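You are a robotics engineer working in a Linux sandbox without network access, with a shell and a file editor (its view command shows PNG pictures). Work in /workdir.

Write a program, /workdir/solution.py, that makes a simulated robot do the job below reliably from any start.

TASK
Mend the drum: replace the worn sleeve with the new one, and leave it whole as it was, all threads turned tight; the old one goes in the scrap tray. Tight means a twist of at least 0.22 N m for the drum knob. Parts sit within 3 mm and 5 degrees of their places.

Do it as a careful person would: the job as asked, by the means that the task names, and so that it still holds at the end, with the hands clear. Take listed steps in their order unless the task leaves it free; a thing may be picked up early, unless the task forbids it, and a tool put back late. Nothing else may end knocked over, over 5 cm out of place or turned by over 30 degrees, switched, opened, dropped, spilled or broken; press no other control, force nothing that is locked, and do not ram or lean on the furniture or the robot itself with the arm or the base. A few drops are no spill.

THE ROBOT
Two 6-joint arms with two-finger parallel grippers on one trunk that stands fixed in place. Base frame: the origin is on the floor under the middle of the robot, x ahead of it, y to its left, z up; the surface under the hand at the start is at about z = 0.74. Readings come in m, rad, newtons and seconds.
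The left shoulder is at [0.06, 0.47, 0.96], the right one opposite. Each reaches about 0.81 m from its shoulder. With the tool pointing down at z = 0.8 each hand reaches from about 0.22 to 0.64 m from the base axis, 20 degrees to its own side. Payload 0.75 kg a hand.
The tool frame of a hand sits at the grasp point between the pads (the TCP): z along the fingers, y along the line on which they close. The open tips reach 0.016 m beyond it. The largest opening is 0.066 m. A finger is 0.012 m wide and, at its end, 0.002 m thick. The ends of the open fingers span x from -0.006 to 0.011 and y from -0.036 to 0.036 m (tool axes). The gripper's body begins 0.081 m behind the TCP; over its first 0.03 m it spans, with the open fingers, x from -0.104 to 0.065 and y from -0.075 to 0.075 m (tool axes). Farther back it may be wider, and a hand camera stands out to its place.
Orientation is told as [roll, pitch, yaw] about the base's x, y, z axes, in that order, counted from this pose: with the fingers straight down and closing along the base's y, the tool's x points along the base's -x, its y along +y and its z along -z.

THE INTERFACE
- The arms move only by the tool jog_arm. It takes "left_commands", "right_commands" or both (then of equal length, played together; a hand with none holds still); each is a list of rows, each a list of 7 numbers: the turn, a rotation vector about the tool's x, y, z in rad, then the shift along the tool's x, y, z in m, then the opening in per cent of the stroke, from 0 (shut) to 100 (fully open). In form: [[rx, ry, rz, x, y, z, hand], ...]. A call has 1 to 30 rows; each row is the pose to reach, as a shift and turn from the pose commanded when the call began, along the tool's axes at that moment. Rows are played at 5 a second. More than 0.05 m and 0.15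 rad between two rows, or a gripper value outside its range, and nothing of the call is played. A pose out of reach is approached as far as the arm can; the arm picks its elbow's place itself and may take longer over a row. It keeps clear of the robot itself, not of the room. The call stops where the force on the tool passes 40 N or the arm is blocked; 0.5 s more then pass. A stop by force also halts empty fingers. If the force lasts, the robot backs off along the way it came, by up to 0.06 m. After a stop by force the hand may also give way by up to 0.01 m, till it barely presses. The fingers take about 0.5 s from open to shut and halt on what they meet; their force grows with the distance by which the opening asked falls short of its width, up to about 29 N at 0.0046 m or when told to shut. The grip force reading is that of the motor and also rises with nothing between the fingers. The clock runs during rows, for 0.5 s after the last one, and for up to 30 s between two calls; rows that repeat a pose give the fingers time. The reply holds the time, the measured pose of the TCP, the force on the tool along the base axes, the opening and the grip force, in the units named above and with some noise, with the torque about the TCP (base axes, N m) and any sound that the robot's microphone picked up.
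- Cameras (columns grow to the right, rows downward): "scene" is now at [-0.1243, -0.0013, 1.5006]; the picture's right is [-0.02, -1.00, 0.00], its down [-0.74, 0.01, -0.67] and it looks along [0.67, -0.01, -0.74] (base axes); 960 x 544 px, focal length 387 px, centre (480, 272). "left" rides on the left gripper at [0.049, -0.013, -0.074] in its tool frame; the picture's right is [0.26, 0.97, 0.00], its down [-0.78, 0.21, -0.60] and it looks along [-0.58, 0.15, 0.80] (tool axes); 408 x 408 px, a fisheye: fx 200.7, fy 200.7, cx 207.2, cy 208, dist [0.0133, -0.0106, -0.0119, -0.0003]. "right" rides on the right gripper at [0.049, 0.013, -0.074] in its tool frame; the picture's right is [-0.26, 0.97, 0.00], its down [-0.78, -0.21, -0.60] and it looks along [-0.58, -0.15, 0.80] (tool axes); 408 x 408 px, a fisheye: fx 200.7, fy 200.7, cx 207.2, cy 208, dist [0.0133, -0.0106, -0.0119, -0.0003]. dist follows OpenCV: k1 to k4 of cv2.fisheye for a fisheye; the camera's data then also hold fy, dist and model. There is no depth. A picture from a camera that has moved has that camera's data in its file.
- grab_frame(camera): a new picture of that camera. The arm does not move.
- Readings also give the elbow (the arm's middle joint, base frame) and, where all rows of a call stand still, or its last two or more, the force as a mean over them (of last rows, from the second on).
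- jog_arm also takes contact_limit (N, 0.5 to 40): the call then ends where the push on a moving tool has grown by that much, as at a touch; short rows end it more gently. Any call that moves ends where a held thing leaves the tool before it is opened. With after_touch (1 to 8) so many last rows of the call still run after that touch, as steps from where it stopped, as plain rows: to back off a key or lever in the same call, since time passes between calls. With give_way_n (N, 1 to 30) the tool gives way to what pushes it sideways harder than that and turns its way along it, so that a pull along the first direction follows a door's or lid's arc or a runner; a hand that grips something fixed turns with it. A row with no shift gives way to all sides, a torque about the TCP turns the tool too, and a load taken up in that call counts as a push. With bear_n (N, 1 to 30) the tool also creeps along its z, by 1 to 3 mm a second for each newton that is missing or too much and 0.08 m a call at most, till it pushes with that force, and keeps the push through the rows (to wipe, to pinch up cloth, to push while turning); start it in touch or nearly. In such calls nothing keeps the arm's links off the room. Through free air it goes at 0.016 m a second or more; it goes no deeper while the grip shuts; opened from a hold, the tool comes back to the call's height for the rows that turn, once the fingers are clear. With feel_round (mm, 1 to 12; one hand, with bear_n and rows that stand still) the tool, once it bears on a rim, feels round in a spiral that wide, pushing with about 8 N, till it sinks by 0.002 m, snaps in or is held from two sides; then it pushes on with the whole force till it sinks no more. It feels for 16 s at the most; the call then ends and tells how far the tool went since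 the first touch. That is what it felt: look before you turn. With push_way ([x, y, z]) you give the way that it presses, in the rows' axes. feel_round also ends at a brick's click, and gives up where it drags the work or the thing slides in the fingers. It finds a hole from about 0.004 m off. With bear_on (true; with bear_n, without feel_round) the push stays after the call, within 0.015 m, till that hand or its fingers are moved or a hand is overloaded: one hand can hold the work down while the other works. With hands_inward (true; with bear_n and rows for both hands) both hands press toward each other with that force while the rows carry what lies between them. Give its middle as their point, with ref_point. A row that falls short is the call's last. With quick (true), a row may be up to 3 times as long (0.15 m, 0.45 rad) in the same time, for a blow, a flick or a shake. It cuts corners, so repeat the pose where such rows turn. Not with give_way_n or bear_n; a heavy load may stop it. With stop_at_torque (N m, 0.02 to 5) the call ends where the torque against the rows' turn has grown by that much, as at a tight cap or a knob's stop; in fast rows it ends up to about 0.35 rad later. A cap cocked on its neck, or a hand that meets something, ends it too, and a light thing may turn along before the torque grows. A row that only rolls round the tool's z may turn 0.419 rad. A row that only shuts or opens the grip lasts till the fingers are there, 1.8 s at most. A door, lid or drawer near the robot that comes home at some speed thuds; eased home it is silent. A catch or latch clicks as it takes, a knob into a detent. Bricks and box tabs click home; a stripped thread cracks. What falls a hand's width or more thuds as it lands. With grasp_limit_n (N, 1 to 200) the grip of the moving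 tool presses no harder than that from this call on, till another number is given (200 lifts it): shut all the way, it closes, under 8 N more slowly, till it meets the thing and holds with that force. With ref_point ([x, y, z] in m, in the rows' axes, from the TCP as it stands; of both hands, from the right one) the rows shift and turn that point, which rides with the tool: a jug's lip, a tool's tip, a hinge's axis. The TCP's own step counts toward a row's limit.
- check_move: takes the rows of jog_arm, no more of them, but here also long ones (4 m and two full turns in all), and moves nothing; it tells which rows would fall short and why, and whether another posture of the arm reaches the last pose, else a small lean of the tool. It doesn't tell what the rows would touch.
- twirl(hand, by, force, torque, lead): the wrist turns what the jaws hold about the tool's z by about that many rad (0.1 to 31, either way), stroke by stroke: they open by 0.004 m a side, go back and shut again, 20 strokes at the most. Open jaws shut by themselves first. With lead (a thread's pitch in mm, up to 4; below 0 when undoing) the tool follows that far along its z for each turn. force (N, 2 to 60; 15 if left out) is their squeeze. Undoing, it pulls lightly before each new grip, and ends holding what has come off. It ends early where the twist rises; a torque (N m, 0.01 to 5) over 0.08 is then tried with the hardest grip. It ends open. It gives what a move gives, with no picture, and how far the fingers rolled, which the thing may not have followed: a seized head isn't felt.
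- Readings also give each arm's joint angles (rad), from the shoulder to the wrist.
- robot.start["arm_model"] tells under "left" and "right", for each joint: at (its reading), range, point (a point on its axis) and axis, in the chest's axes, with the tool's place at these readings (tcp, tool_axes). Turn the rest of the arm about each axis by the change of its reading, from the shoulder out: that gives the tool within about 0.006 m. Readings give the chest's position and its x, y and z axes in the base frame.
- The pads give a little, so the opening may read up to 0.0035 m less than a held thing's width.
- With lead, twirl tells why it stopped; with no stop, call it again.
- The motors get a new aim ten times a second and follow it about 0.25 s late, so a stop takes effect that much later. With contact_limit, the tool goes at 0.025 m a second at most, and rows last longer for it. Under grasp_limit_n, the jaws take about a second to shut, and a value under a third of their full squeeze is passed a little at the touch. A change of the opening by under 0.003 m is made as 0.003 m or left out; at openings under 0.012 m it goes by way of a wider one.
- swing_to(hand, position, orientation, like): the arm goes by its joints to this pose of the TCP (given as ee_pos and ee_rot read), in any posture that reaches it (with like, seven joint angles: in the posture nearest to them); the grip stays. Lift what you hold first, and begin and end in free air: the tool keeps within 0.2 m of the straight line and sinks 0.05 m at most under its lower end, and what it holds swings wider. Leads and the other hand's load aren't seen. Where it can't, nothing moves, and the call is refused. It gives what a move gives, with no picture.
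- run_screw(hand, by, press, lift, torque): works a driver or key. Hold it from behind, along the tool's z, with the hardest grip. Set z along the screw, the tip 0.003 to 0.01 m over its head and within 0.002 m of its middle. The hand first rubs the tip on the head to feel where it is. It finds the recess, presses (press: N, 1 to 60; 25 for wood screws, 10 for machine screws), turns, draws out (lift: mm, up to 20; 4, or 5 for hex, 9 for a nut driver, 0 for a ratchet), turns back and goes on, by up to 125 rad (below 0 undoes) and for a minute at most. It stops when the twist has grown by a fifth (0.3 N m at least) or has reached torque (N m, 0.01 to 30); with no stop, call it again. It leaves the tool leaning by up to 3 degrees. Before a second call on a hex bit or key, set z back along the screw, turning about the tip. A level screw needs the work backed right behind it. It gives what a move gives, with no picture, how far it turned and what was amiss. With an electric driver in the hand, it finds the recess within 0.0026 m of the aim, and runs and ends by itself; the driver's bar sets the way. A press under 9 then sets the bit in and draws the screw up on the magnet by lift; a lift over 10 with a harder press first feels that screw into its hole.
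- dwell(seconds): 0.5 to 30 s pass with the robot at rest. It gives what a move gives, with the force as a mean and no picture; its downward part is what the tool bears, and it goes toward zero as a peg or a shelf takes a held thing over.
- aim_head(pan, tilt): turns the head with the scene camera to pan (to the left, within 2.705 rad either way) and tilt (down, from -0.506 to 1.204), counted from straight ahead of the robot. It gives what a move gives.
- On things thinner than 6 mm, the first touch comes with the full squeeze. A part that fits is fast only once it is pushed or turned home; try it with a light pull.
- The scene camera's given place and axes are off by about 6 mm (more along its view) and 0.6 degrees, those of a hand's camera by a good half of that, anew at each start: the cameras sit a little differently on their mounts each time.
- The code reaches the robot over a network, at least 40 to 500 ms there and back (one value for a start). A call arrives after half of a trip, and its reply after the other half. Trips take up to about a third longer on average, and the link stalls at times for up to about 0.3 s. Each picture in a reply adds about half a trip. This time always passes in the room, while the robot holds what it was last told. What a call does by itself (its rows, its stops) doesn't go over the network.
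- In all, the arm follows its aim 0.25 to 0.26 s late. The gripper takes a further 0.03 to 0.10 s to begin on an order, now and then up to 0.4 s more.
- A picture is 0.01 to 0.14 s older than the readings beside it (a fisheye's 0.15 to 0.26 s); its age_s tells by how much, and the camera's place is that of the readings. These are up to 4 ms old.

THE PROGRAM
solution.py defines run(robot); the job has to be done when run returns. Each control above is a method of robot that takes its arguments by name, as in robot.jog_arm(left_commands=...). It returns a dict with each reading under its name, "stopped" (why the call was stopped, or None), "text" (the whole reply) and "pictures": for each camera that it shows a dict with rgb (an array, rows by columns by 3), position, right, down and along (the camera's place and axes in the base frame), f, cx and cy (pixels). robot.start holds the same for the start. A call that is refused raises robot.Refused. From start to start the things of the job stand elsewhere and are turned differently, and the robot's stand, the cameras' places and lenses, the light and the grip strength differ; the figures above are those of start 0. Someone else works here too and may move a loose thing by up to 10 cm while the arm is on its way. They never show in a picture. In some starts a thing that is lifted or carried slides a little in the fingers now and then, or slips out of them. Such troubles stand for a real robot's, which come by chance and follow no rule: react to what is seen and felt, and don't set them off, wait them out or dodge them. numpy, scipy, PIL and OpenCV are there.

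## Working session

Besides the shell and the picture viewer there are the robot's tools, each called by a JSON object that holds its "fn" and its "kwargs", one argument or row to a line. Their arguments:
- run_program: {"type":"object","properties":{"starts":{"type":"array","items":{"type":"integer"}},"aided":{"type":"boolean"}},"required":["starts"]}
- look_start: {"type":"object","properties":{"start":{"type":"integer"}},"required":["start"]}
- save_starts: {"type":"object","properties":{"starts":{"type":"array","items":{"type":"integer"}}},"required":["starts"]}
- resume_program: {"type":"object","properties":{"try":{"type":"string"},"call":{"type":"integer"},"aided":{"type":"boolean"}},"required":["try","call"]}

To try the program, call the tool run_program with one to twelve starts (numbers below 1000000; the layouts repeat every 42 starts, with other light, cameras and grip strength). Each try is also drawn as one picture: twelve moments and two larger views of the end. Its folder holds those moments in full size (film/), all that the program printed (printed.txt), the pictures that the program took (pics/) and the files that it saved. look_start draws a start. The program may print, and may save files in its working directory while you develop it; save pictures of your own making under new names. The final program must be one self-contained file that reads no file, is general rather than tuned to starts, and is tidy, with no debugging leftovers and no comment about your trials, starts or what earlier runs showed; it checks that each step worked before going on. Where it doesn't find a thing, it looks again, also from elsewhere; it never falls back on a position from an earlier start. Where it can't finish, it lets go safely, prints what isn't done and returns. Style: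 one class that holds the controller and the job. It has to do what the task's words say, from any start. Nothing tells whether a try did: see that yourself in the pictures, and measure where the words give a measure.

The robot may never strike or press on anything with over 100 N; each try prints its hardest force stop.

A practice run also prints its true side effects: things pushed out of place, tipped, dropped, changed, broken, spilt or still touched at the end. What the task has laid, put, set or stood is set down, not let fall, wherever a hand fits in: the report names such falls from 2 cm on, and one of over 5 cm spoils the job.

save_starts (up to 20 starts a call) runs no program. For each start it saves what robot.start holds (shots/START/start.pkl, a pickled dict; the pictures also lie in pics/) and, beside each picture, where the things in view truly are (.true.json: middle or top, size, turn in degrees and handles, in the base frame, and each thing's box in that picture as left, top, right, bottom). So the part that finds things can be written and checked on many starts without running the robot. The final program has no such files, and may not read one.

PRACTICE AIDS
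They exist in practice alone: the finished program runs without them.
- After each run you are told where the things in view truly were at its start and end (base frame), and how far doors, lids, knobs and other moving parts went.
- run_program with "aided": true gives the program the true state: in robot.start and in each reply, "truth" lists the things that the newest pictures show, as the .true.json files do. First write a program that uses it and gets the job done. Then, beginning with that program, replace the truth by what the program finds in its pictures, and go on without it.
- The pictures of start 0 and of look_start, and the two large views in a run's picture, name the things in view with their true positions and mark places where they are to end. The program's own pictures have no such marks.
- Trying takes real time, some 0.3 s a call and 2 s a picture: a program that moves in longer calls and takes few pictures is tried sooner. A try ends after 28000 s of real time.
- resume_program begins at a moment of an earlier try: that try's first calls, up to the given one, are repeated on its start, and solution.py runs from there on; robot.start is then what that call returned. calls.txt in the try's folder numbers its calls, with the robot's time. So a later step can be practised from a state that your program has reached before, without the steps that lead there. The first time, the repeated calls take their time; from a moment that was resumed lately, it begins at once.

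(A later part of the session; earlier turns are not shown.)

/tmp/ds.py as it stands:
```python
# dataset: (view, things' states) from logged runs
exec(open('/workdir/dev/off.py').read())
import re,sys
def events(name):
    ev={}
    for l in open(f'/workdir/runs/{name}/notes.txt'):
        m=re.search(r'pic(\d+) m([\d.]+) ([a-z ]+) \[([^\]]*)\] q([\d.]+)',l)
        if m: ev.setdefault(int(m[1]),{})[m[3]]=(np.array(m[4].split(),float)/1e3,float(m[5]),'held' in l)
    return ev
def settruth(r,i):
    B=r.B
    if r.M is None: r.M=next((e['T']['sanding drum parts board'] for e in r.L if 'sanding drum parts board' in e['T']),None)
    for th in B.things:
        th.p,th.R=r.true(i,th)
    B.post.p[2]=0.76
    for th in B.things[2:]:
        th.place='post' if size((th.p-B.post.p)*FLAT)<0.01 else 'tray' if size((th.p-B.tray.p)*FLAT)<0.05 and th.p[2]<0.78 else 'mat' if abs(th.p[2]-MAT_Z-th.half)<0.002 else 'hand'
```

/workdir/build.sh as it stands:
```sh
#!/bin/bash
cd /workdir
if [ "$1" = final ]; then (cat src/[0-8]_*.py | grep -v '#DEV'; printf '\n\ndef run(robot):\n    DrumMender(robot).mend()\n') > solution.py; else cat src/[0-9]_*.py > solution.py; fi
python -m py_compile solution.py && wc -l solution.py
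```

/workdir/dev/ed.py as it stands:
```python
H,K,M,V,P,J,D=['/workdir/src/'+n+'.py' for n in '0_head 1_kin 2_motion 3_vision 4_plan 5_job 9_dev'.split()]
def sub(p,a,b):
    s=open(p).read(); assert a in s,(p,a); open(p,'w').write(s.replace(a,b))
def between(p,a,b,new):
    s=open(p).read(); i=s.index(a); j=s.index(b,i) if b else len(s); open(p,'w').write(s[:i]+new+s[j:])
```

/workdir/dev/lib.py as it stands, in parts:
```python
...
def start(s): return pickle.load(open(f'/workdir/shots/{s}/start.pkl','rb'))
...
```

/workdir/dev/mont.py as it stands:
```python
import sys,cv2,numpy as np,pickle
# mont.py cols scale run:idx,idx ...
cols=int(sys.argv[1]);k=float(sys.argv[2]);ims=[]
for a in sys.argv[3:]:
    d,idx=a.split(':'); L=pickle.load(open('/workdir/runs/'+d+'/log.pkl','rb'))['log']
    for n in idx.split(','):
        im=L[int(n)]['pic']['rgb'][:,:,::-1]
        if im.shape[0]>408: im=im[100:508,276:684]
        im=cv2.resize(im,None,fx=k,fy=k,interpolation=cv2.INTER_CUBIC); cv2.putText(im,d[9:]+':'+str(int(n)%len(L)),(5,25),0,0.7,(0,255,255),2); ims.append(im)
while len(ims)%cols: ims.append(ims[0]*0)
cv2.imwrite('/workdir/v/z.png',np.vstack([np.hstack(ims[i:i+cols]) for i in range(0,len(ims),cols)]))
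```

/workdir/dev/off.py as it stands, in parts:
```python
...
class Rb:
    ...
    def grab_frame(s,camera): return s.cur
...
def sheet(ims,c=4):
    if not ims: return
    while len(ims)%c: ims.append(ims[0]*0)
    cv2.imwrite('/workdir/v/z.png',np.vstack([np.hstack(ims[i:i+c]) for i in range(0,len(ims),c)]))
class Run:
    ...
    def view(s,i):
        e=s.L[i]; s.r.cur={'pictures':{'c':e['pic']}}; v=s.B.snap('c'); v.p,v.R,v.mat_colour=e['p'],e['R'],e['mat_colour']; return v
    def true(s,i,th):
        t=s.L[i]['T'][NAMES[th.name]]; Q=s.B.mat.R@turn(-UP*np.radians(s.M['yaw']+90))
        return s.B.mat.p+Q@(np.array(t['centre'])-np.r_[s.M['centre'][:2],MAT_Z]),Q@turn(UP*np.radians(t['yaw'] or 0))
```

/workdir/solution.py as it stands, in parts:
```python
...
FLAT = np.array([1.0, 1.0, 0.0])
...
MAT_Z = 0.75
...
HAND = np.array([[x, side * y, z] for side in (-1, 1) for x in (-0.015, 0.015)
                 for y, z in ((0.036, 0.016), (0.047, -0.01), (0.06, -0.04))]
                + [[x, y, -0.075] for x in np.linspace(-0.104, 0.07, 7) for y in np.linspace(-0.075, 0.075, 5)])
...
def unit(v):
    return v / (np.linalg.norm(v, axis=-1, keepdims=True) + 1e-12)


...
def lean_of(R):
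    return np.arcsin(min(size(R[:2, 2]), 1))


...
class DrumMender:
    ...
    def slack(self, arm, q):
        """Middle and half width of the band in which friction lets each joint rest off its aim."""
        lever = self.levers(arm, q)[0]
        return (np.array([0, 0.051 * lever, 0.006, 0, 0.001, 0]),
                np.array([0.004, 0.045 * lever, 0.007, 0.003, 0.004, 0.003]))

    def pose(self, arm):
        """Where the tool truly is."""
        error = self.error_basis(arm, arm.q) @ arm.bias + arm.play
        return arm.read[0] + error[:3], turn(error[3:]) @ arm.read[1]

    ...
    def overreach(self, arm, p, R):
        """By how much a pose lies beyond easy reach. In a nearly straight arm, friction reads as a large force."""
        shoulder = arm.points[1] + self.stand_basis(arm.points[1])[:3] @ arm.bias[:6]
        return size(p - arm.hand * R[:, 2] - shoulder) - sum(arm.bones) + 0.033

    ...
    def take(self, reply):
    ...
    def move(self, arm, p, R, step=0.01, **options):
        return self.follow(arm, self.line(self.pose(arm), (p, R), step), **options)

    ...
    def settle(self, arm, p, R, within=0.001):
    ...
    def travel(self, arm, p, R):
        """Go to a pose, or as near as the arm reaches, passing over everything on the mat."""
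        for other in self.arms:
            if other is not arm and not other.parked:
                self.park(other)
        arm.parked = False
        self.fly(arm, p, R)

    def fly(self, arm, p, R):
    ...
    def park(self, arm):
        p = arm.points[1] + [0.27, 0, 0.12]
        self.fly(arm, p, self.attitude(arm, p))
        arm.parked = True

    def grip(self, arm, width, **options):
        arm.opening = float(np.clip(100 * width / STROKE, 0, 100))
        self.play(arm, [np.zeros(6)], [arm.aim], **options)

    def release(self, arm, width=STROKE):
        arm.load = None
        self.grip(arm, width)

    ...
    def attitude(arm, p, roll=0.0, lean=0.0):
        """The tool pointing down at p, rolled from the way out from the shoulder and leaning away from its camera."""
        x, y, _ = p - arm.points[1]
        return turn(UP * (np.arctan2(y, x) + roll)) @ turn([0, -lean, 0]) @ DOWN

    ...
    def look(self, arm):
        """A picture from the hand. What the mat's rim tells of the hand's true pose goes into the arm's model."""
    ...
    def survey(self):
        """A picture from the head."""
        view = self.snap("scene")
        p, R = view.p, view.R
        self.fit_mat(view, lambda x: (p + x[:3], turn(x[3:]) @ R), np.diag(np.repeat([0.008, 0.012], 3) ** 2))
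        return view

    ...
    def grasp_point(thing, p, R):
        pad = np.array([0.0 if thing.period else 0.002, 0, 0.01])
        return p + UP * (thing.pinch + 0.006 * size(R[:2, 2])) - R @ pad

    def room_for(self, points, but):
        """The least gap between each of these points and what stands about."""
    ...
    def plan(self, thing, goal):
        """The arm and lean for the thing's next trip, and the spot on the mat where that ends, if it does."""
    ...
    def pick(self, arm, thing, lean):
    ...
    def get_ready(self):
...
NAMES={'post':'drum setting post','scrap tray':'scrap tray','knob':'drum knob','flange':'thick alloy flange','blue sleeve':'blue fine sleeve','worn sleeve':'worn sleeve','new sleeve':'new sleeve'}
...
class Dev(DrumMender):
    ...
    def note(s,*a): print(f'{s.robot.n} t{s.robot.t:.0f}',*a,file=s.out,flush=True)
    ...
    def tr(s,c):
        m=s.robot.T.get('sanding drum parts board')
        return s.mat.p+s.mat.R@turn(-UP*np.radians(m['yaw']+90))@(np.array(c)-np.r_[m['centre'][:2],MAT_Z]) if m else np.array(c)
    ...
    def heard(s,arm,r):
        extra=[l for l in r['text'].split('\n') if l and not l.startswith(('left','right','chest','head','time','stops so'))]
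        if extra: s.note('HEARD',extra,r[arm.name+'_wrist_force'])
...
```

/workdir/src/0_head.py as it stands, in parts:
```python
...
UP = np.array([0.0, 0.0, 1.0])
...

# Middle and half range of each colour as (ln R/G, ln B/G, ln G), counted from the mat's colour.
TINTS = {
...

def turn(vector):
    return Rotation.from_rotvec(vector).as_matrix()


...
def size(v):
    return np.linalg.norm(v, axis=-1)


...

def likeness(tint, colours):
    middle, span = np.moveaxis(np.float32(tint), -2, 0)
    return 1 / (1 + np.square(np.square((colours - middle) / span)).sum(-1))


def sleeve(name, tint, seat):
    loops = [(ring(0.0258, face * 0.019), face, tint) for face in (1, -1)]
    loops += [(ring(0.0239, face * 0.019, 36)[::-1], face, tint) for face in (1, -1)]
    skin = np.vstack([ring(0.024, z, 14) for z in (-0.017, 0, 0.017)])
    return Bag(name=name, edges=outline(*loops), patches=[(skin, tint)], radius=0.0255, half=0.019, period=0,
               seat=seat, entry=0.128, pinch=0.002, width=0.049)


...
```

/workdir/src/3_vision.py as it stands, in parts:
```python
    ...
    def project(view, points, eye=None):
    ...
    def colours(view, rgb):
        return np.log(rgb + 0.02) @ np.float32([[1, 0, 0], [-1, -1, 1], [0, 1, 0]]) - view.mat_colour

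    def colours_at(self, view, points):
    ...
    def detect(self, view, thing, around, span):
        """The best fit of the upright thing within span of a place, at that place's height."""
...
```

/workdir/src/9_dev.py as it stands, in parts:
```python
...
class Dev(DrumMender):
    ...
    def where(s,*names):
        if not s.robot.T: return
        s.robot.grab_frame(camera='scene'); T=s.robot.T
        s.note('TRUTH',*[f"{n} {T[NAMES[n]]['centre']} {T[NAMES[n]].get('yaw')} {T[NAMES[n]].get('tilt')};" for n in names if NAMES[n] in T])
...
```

```bash
cd /workdir && cat > /tmp/e3.py <<'E'
exec(open('dev/ed.py').read())
between(H,'# Middle and half range of each colour','def turn(vector)','''# Middle and half range of each colour as (ln R/G, ln B/G, ln G), counted from the mat's colour, and whether it glares.
TINTS = {
    "mat": (0.0, 0.0, -0.2, 0.08, 0.08, 0.9, 0),
    "grey": (0.1, 0.13, 0.1, 0.08, 0.07, 0.8, 1),
    "dark": (0.14, 0.09, -0.75, 0.09, 0.09, 0.7, 0),
    "yellow": (0.24, -0.46, 0.1, 0.28, 0.4, 1.1, 1),
    "red": (0.72, -0.1, -0.9, 0.36, 0.2, 1.4, 0),
    "blue": (-0.19, 0.42, -0.6, 0.2, 0.2, 1.3, 0),
    "tan": (0.24, -0.12, -0.4, 0.12, 0.14, 0.8, 0),
}
GLARE = np.float32([0, 0, 3])           # stands for the colour of what is too bright for the camera


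''')
between(H,'def likeness(','def sleeve(','''def likeness(tint, colours):
    middle, span, glares = np.split(np.float32(tint), [3, 6], -1)
    near = 1 / (1 + np.square(np.square((colours - middle) / span)).sum(-1))
    return np.where(colours[..., 2] == GLARE[2], glares[..., 0], near)


''')
sub(V,'''        return np.log(rgb + 0.02) @ np.float32([[1, 0, 0], [-1, -1, 1], [0, 1, 0]]) - view.mat_colour
''','''        colours = np.log(rgb + 0.02) @ np.float32([[1, 0, 0], [-1, -1, 1], [0, 1, 0]]) - view.mat_colour
        return np.where((rgb.max(-1, keepdims=True) > 0.96) & (rgb.min(-1, keepdims=True) > 0.72), GLARE, colours)
''')
E
python /tmp/e3.py; cat > /tmp/c2.py <<'E'
exec(open('/tmp/ds.py').read())
S={}
for f in sorted(glob.glob('runs/'+sys.argv[1]))[int(sys.argv[2])::2]:
    name=f[5:]; r=Run(name); B=r.B
    sc=[i for i in range(3,len(r.L)) if 'dist' not in r.L[i]['pic']]
    for i in sc[3:5]:
        try: settruth(r,i)
        except Exception as e: print(name,i,e); break
        v=r.view(i)
        for th in B.things[2:]:
            if th.place=='mat':
                ft=B.detect(v,th,B.mat.p+UP*th.half,0.4); ok=ft and size(ft.p-th.p)<0.012
                if not ok:
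                    l=B.detect(v,th,th.p,0.01); print(name,i,th.name,'FAIL',ft and (ft.p*1e3,'%.2f %.2f'%(ft.score,ft.quality)),th.p*1e3,l and '%.2f %.2f'%(l.score,l.quality))
                else: S.setdefault(th.name,[]).append((ft.score,ft.quality))
for k,a in S.items(): print(k,len(a),np.percentile(a,[0,10,50],axis=0).T.tolist().__repr__()[:0],np.percentile(a,[0,10,50],axis=0).T.ravel())
E
(OMP_NUM_THREADS=1 timeout 550 python /tmp/c2.py '015*' 0 > /tmp/o0 &  OMP_NUM_THREADS=1 timeout 550 python /tmp/c2.py '015*' 1 > /tmp/o1; wait); cat /tmp/o0 /tmp/o1; grep PLAN runs/015_start4/notes.txt
```

```text
015_start11 41 new sleeve FAIL (array([293.57,  28.08, 768.4 ]), '0.23 0.33') [502.09 306.05 769.  ] None
015_start24 44 knob FAIL (array([609.53, 146.44, 758.74]), '0.42 0.45') [570.48 334.75 761.  ] 0.26 0.27
015_start24 44 flange FAIL (array([571.2 ,  95.55, 754.17]), '0.59 0.86') [447.63 217.59 755.  ] None
015_start24 51 knob FAIL (array([441.32, 201.23, 762.8 ]), '0.52 0.32') [570.48 334.75 761.  ] 0.23 0.27
015_start24 51 new sleeve FAIL (array([343.8 ,  37.63, 768.86]), '0.24 0.27') [568.59 248.75 769.  ] None
015_start30 41 new sleeve FAIL (array([ 232.47, -193.66,  767.61]), '0.25 0.38') [603.83 177.98 769.  ] None
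knob 10  [0.75 0.76 0.8  0.72 0.76 0.81]
flange 11  [0.84 0.84 0.87 0.84 1.   1.  ]
blue sleeve 12  [0.56 0.69 0.85 0.45 0.46 0.58]
new sleeve 9  [0.56 0.61 0.81 0.35 0.41 0.56]
worn sleeve 5  [0.65 0.65 0.67 0.5  0.5  0.6 ]
015_start12 41 blue sleeve FAIL (array([718.97, 495.27, 766.43]), '0.34 0.50') [551.8  268.07 769.  ] 0.46 0.29
015_start16 33 blue sleeve FAIL (array([799.92, 441.7 , 773.46]), '0.28 0.50') [311.44 197.67 769.  ] 0.34 0.36
015_start23 41 blue sleeve FAIL (array([589.47, 336.04, 763.15]), '0.28 0.63') [450.05 106.53 769.  ] None
015_start23 41 new sleeve FAIL (array([ 263.58, -123.77,  769.1 ]), '0.25 0.29') [420.61 241.12 769.  ] None
015_start26 36 flange FAIL (array([ 402.84, -190.67,  755.09]), '0.54 0.34') [446.74 196.69 755.  ] None
015_start26 43 flange FAIL (array([ 409.83, -150.27,  754.28]), '0.52 0.47') [446.74 196.69 755.  ] 0.43 0.22
015_start9 41 knob FAIL (array([509.97, 387.91, 754.99]), '0.42 0.39') [265.32 245.06 761.  ] 0.38 0.57
015_start9 41 flange FAIL (array([ 470.48, -163.06,  756.01]), '0.58 0.30') [426.34 239.63 755.  ] 0.43 0.44
knob 10  [0.43 0.45 0.77 0.72 0.75 0.81]
flange 7  [0.76 0.81 0.89 0.98 0.99 1.  ]
blue sleeve 7  [0.61 0.64 0.76 0.48 0.51 0.57]
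new sleeve 11  [0.8  0.84 0.86 0.55 0.58 0.68]
worn sleeve 4  [0.43 0.47 0.58 0.44 0.45 0.48]
130 t184 PLAN flange mat left 0.0 [0.285 0.151 0.755]
156 t212 PLAN blue sleeve mat left 0.0 [0.311 0.31  0.769]
182 t243 PLAN worn sleeve tray left 0.45 None
209 t276 PLAN new sleeve post left 0.0 None
242 t317 PLAN blue sleeve post left 0.0 None
271 t349 PLAN flange post left 0.0 None
301 t379 PLAN knob post left 0.0 None
```

```bash
cd /workdir && cat > dev/exp_drop.py <<'E'


def run(robot):
    print(list(robot.start.keys()))
    s=Dev(robot); rng=np.random.default_rng(int(robot.start['left_ee_pos'][0]*1e4))
    try:
        for t in (s.knob,s.flange,s.blue): t.place='mat'
        for a in s.arms:
            s.release(a); p=a.points[1]+[0.3,-0.25*np.sign(a.points[1][1]),0.12]; s.fly(a,p,s.attitude(a,p))
        s.get_ready()
        for th in (s.knob,s.blue,s.new,s.flange):
            arm,lean,spot=s.plan(th,'post'); s.pick(arm,th,lean)
            p,R=s.pose(arm); h=rng.choice([0.05,0.1,0.15]); s.move(arm,p+UP*h,R)
            p,R=s.pose(arm); d=R.T@unit((s.post.p-p)*FLAT)*0.02
            rows=[[0,0,0,*map(float,d*k),0.0 if k<0 else 100.0] for k in (-1,-2,-3,-3,-2,-1,0,1,2)]
            r=s.robot.jog_arm(**{arm.name+'_commands':rows}); s.take(r); s.heard(arm,r); arm.load=None; arm.opening=100.
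            arm.aim=arm.q-s.slack(arm,arm.q)[0]
            s.park(arm); s.survey(); t=s.robot.T[NAMES[th.name]]; print(th.name,h,th.p,t['centre'],t['yaw'],t['tilt'],len(s.log)-1)
            th.p,th.place=np.array(t['centre']),'mat'
            for z in (0.19,0.1):
                p=th.p*FLAT+UP*(MAT_Z+z); s.travel(arm,p,s.attitude(arm,p)); s.look(arm)
    except Exception: s.note(traceback.format_exc()); print(traceback.format_exc()[-500:])
    pickle.dump(dict(mat=(s.mat.p,s.mat.R),log=[dict(pic=p,p=v.p,R=v.R,T=T,mat_colour=v.mat_colour,arm=v.state) for p,v,T in s.log]),open('log.pkl','wb'))
E
./build.sh && cat dev/exp_drop.py >> solution.py
```

```text
1145 solution.py
```

{"fn": "resume_program", "kwargs": {
  "try": "015_start4",
  "call": 182,
  "aided": true
}}

```text
start 4: the program ran to its end; ended at 418 s after 127 calls; force stops 0; side effects: none; picture: runs/016_start4/film.png
truly, at the start (base frame, m): drum setting post middle [0.428, 0.126, 0.816], turned -141.0 degrees; wide steel flange middle [0.428, 0.126, 0.779], turned -141.0 degrees; new sleeve middle [0.41, 0.282, 0.769], turned -74.0 degrees; blue fine sleeve middle [0.428, 0.126, 0.839], turned -141.0 degrees; thick alloy flange middle [0.428, 0.126, 0.864], turned -141.0 degrees; drum knob middle [0.428, 0.126, 0.88], turned -141.0 degrees; worn sleeve middle [0.428, 0.126, 0.801], turned -141.0 degrees; scrap tray top [0.42, -0.049, 0.754], turned -93.0 degrees; sanding drum parts board middle [0.372, 0.204, 0.745], turned -93.0 degrees; scrap tray middle [0.42, -0.049, 0.764], turned -93.0 degrees
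truly, at the end (base frame, m): drum setting post middle [0.429, 0.125, 0.816], turned -140.0 degrees; wide steel flange middle [0.429, 0.124, 0.779], turned -140.0 degrees; rubber drum core middle [0.429, 0.125, 0.82], turned -140.0 degrees; new sleeve middle [0.408, 0.298, 0.769], turned -74.0 degrees; blue fine sleeve middle [0.315, 0.314, 0.769], turned -130.0 degrees; thick alloy flange middle [0.271, 0.149, 0.755], turned -170.0 degrees; drum knob middle [0.398, 0.191, 0.763], turned 86.0 degrees; worn sleeve middle [0.429, 0.124, 0.801], turned -141.0 degrees; scrap tray top [0.42, -0.049, 0.754], turned -93.0 degrees; sanding drum parts board middle [0.372, 0.203, 0.745], turned -93.0 degrees; scrap tray middle [0.42, -0.049, 0.764], turned -93.0 degrees; sanding drum leaflet middle [0.695, 0.103, 0.873], turned -92.0 degrees
['stopped', 'text', 'time', 'left_ee_pos', 'left_ee_rot', 'left_wrist_force', 'left_torque', 'left_width', 'left_grasp_force', 'left_joint angles', 'left_elbow', 'right_ee_pos', 'right_ee_rot', 'right_wrist_force', 'right_torque', 'right_width', 'right_grasp_force', 'right_joint angles', 'right_elbow', 'chest position', 'chest axes', 'head pan, tilt', 'taken', 'truth', 'pictures', 'arm_model']
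knob 0.05 [0.324 0.226 0.777] [0.398, 0.191, 0.763] 86.0 7 10
blue sleeve 0.05 [0.311 0.308 0.784] [0.315, 0.314, 0.769] -130.0 0 17
new sleeve 0.15 [0.406 0.284 0.786] [0.408, 0.298, 0.769] -74.0 0 24
flange 0.15 [0.286 0.148 0.771] [0.271, 0.149, 0.755] -170.0 0 31
```

```bash
cd /workdir && grep HEARD runs/016_start4/notes.txt | cut -c1-250; python dev/mont.py 3 1.2 016_start4:10,11,12
```

```text
92 t370 HEARD ['heard: thud'] [-13.6, 9.5, -3.8]
118 t405 HEARD ['heard: thud'] [-11.0, 12.1, -3.0]
```

View /workdir/v/z.png

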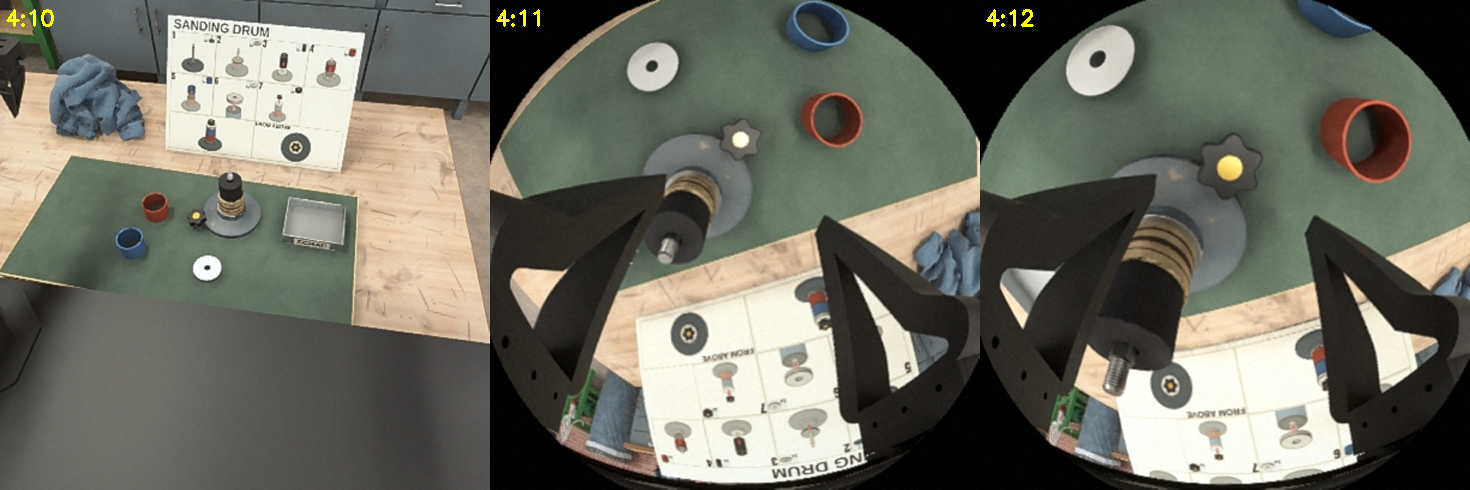

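```bash
cd /workdir && cat > dev/exp_lay.py <<'E'


def run(robot):
    s=Dev(robot); rng=np.random.default_rng(int(robot.start['left_ee_pos'][0]*1e4))
    try:
        for t in (s.knob,s.flange,s.blue): t.place='mat'
        for a in s.arms:
            s.release(a); p=a.points[1]+[0.3,-0.25*np.sign(a.points[1][1]),0.12]; s.fly(a,p,s.attitude(a,p))
        s.get_ready(); arm=s.fitter
        print([ (t['name'],t['size']) for t in s.robot.T.values() if 'knob' in t['name']])
        for th in (s.knob,s.blue,s.new):
            l0,l1=(-0.3,0.65) if th is s.knob else (-0.6,0.6)
            s.pick(arm,th,l0)
            p,R=s.pose(arm); s.move(arm,p+UP*0.15,R); p,R=s.pose(arm)
            spot=th.p*FLAT+UP*(MAT_Z+0.036)
            for roll in rng.permutation([-2.2,-1.6,-1.1,1.1,1.6,2.2]):
                R=s.attitude(arm,spot,roll,l1); tcp=spot-R@th.held[0]
                if s.overreach(arm,tcp+UP*0.1,R)<0 and s.room_for(tcp+HAND@R.T,[]).min()>0.005: break
            else: print('no roll')
            s.move(arm,p,s.attitude(arm,spot,roll,0),step=0.02); s.move(arm,tcp+UP*0.1,R,step=0.02); s.move(arm,tcp,R)
            s.release(arm); s.move(arm,tcp+UP*0.1,R); s.look(arm)
            s.park(arm); s.survey(); t=s.robot.T[NAMES[th.name]]; print(th.name,roll,th.p,t,len(s.log)-1)
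            th.p,th.place=np.array(t['centre']),'mat'
            for z,roll in ((0.21,0),(0.16,1.8),(0.12,-1.8),(0.08,0)):
                p=th.p*FLAT+UP*(MAT_Z+z); s.travel(arm,p,s.attitude(arm,p,roll)); s.look(arm)
    except Exception: s.note(traceback.format_exc()); print(traceback.format_exc()[-500:])
    pickle.dump(dict(mat=(s.mat.p,s.mat.R),log=[dict(pic=p,p=v.p,R=v.R,T=T,mat_colour=v.mat_colour,arm=v.state) for p,v,T in s.log]),open('log.pkl','wb'))
E
./build.sh && cat dev/exp_lay.py >> solution.py
```

```text
1145 solution.py
```

{"fn": "resume_program", "kwargs": {
  "try": "015_start4",
  "call": 182,
  "aided": true
}}

```text
start 4: the program ran to its end; ended at 502 s after 149 calls; force stops 0; side effects: none; picture: runs/017_start4/film.png
truly, at the start (base frame, m): drum setting post middle [0.428, 0.126, 0.816], turned -141.0 degrees; wide steel flange middle [0.428, 0.126, 0.779], turned -141.0 degrees; new sleeve middle [0.41, 0.282, 0.769], turned -74.0 degrees; blue fine sleeve middle [0.428, 0.126, 0.839], turned -141.0 degrees; thick alloy flange middle [0.428, 0.126, 0.864], turned -141.0 degrees; drum knob middle [0.428, 0.126, 0.88], turned -141.0 degrees; worn sleeve middle [0.428, 0.126, 0.801], turned -141.0 degrees; scrap tray top [0.42, -0.049, 0.754], turned -93.0 degrees; sanding drum parts board middle [0.372, 0.204, 0.745], turned -93.0 degrees; scrap tray middle [0.42, -0.049, 0.764], turned -93.0 degrees
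truly, at the end (base frame, m): drum setting post middle [0.429, 0.125, 0.816], turned -140.0 degrees; wide steel flange middle [0.429, 0.124, 0.779], turned -140.0 degrees; rubber drum core middle [0.429, 0.125, 0.82], turned -140.0 degrees; new sleeve middle [0.403, 0.295, 0.776], turned 179.0 degrees; blue fine sleeve middle [0.309, 0.294, 0.776], turned -31.0 degrees; thick alloy flange middle [0.289, 0.148, 0.755], turned -169.0 degrees; drum knob middle [0.346, 0.231, 0.761], turned -46.0 degrees; worn sleeve middle [0.429, 0.124, 0.801], turned -141.0 degrees; scrap tray top [0.42, -0.049, 0.754], turned -93.0 degrees; sanding drum parts board middle [0.372, 0.203, 0.745], turned -93.0 degrees; sanding drum leaflet middle [0.695, 0.103, 0.873], turned -92.0 degrees; scrap tray middle [0.42, -0.049, 0.764], turned -93.0 degrees; blue work t-shirt middle [0.712, 0.529, 0.784], its own corners (two of the hem, then the upper outer ends) [[0.618, 0.521, 0.743], [0.722, 0.547, 0.742], [0.631, 0.401, 0.752], [0.643, 0.589, 0.741]], the middle of its top edge [0.822, 0.497, 0.745], 12% lying open
[('drum knob', [0.042, 0.036, 0.023])]
knob 1.1 [0.33  0.227 0.778] {'name': 'drum knob', 'centre': [0.346, 0.231, 0.761], 'size': [0.042, 0.036, 0.023], 'yaw': -46.0, 'tilt': 0, 'foot_top_z': [0.75, 0.773]} 11
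blue sleeve 1.6 [0.31  0.307 0.784] {'name': 'blue fine sleeve', 'centre': [0.309, 0.294, 0.776], 'size': [0.051, 0.051, 0.038], 'yaw': -31.0, 'tilt': 90, 'foot_top_z': [0.746, 0.806]} 21
new sleeve -1.1 [0.405 0.284 0.788] {'name': 'new sleeve', 'centre': [0.403, 0.295, 0.776], 'size': [0.051, 0.051, 0.038], 'yaw': 179.0, 'tilt': 90, 'foot_top_z': [0.74, 0.811]} 31
```

```bash
cd /workdir && grep HEARD runs/017_start4/notes.txt | cut -c1-250; python dev/mont.py 4 1.0 017_start4:10,20,24,25,31,33,34,35
```

```text
(no output)
```

View /workdir/v/z.png

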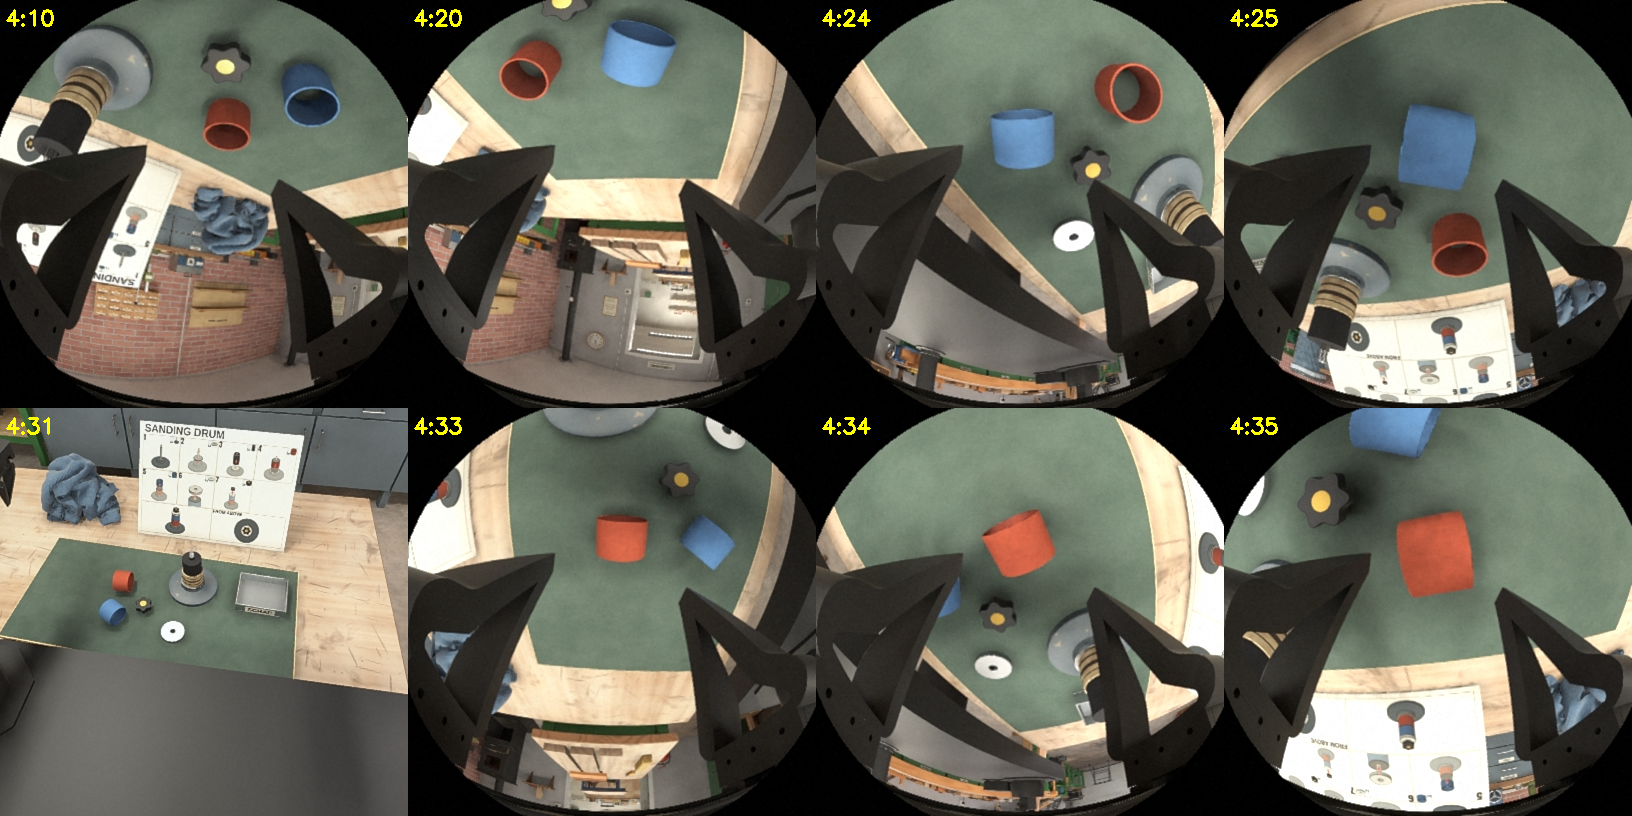

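```bash
cd /workdir && cat > dev/exp_knob.py <<'E'


def run(robot):
    s=Dev(robot); rng=np.random.default_rng(1)
    try:
        for t in (s.knob,s.flange,s.blue): t.place='mat'
        for a in s.arms:
            s.release(a); p=a.points[1]+[0.3,-0.25*np.sign(a.points[1][1]),0.12]; s.fly(a,p,s.attitude(a,p))
        s.get_ready(); arm=s.fitter; th=s.knob; roll=0
        for k in range(14):
            t=s.robot.T[NAMES[th.name]]; p=s.tr(t['centre']); R=s.attitude(arm,p,roll)
            s.travel(arm,p+UP*0.06,R); s.look(arm); s.settle(arm,s.grasp_point(th,p,R),R,0.002); s.grip(arm,0); w=arm.width
            d=np.array([0.38,0.42,0.9+0.04*rng.random()]); R=s.attitude(arm,d,rng.uniform(-2,2),rng.uniform(0,0.15+0.08*k)); s.travel(arm,d,R)
            rows=[[0,0,0,0,0.02*j*(k%2),0,0.0 if j<0 else 100.0] for j in (-1,-2,-3,-3,-2,-1,0,1,2)]
            r=s.robot.jog_arm(**{arm.name+'_commands':rows}); s.take(r); arm.opening=100.; arm.aim=arm.q-s.slack(arm,arm.q)[0]
            s.move(arm,d+UP*0.04,s.attitude(arm,d),step=0.02); s.look(arm); s.robot.grab_frame(camera='scene')
            t=s.robot.T[NAMES[th.name]]; print(k,w,'lean %.2f'%lean_of(R),t['centre'],t['yaw'],t['tilt'],len(s.log)-1); roll=rng.uniform(-1,1)
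    except Exception: s.note(traceback.format_exc()); print(traceback.format_exc()[-500:])
    pickle.dump(dict(mat=(s.mat.p,s.mat.R),log=[dict(pic=p,p=v.p,R=v.R,T=T,mat_colour=v.mat_colour,arm=v.state) for p,v,T in s.log]),open('log.pkl','wb'))
E
./build.sh && cat dev/exp_knob.py >> solution.py
```

```text
1145 solution.py
```

{"fn": "resume_program", "kwargs": {
  "try": "015_start4",
  "call": 182,
  "aided": true
}}

```text
start 4: the program ran to its end; ended at 590 s after 194 calls; force stops 0; side effects: none; picture: runs/018_start4/film.png
truly, at the start (base frame, m): drum setting post middle [0.428, 0.126, 0.816], turned -141.0 degrees; wide steel flange middle [0.428, 0.126, 0.779], turned -141.0 degrees; new sleeve middle [0.41, 0.282, 0.769], turned -74.0 degrees; blue fine sleeve middle [0.428, 0.126, 0.839], turned -141.0 degrees; thick alloy flange middle [0.428, 0.126, 0.864], turned -141.0 degrees; drum knob middle [0.428, 0.126, 0.88], turned -141.0 degrees; worn sleeve middle [0.428, 0.126, 0.801], turned -141.0 degrees; scrap tray top [0.42, -0.049, 0.754], turned -93.0 degrees; sanding drum parts board middle [0.372, 0.204, 0.745], turned -93.0 degrees; scrap tray middle [0.42, -0.049, 0.764], turned -93.0 degrees
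truly, at the end (base frame, m): drum setting post middle [0.429, 0.125, 0.816], turned -140.0 degrees; wide steel flange middle [0.429, 0.124, 0.779], turned -140.0 degrees; rubber drum core middle [0.429, 0.125, 0.82], turned -140.0 degrees; new sleeve middle [0.47, 0.395, 0.776], turned 164.0 degrees; blue fine sleeve middle [0.311, 0.3, 0.769], turned -127.0 degrees; thick alloy flange middle [0.289, 0.148, 0.755], turned -169.0 degrees; drum knob middle [0.338, 0.377, 0.761], turned -94.0 degrees; worn sleeve middle [0.429, 0.124, 0.801], turned -141.0 degrees; scrap tray top [0.42, -0.049, 0.754], turned -93.0 degrees; sanding drum parts board middle [0.372, 0.203, 0.745], turned -93.0 degrees; blue work t-shirt middle [0.712, 0.529, 0.784], its own corners (two of the hem, then the upper outer ends) [[0.618, 0.521, 0.743], [0.722, 0.547, 0.742], [0.631, 0.401, 0.752], [0.643, 0.589, 0.741]], the middle of its top edge [0.822, 0.497, 0.745], 12% lying open
0 0.0357 lean 0.02 [0.395, 0.409, 0.761] 122.0 0 7
1 0.0369 lean 0.19 [0.438, 0.368, 0.761] 84.0 180 9
2 0.0369 lean 0.23 [0.413, 0.445, 0.761] -123.0 0 11
3 0.036 lean 0.12 [0.4, 0.459, 0.761] 55.0 180 13
4 0.036 lean 0.10 [0.39, 0.414, 0.761] 27.0 180 15
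5 0.0357 lean 0.27 [0.367, 0.431, 0.761] 18.0 0 17
6 0.0412 lean 0.34 [0.377, 0.536, 0.765] 67.0 43 19
7 0.0422 lean 0.37 [0.501, 0.465, 0.768] -150.0 90 21
8 0.0422 lean 0.48 [0.287, 0.468, 0.768] 151.0 90 23
9 0.0387 lean 0.40 [0.334, 0.513, 0.768] 117.0 90 25
10 0.0229 lean 0.56 [0.375, 0.394, 0.768] 72.0 90 27
11 0.0431 lean 0.53 [0.395, 0.318, 0.771] -84.0 90 29
12 0.0381 lean 0.76 [0.323, 0.374, 0.761] -14.0 0 31
13 0.0412 lean 0.23 [0.338, 0.377, 0.761] -94.0 180 33
```

```bash
cd /workdir && cat > /tmp/v2.py <<'E'
exec(open('/tmp/ds.py').read())
r=Run('018_start4'); B=r.B; ims=[]
for i in (9,10,14,16,19,20,21,22,24,26,28,30):
    v=r.view(i); p,R=r.true(i,B.knob); u=B.project(v,p); k=4
    im=cv2.getRectSubPix(r.L[i]['pic']['rgb'][:,:,::-1].copy(),(90,90),tuple(map(float,u))); im=cv2.resize(im,None,fx=k,fy=k,interpolation=cv2.INTER_CUBIC)
    cv2.putText(im,f"{i} {r.L[i]['T']['drum knob']['tilt']} d{size(p-v.p):.3f}",(5,25),0,0.7,(0,255,255),2); ims.append(im)
sheet(ims,4)
E
python /tmp/v2.py
```

```text
(no output)
```

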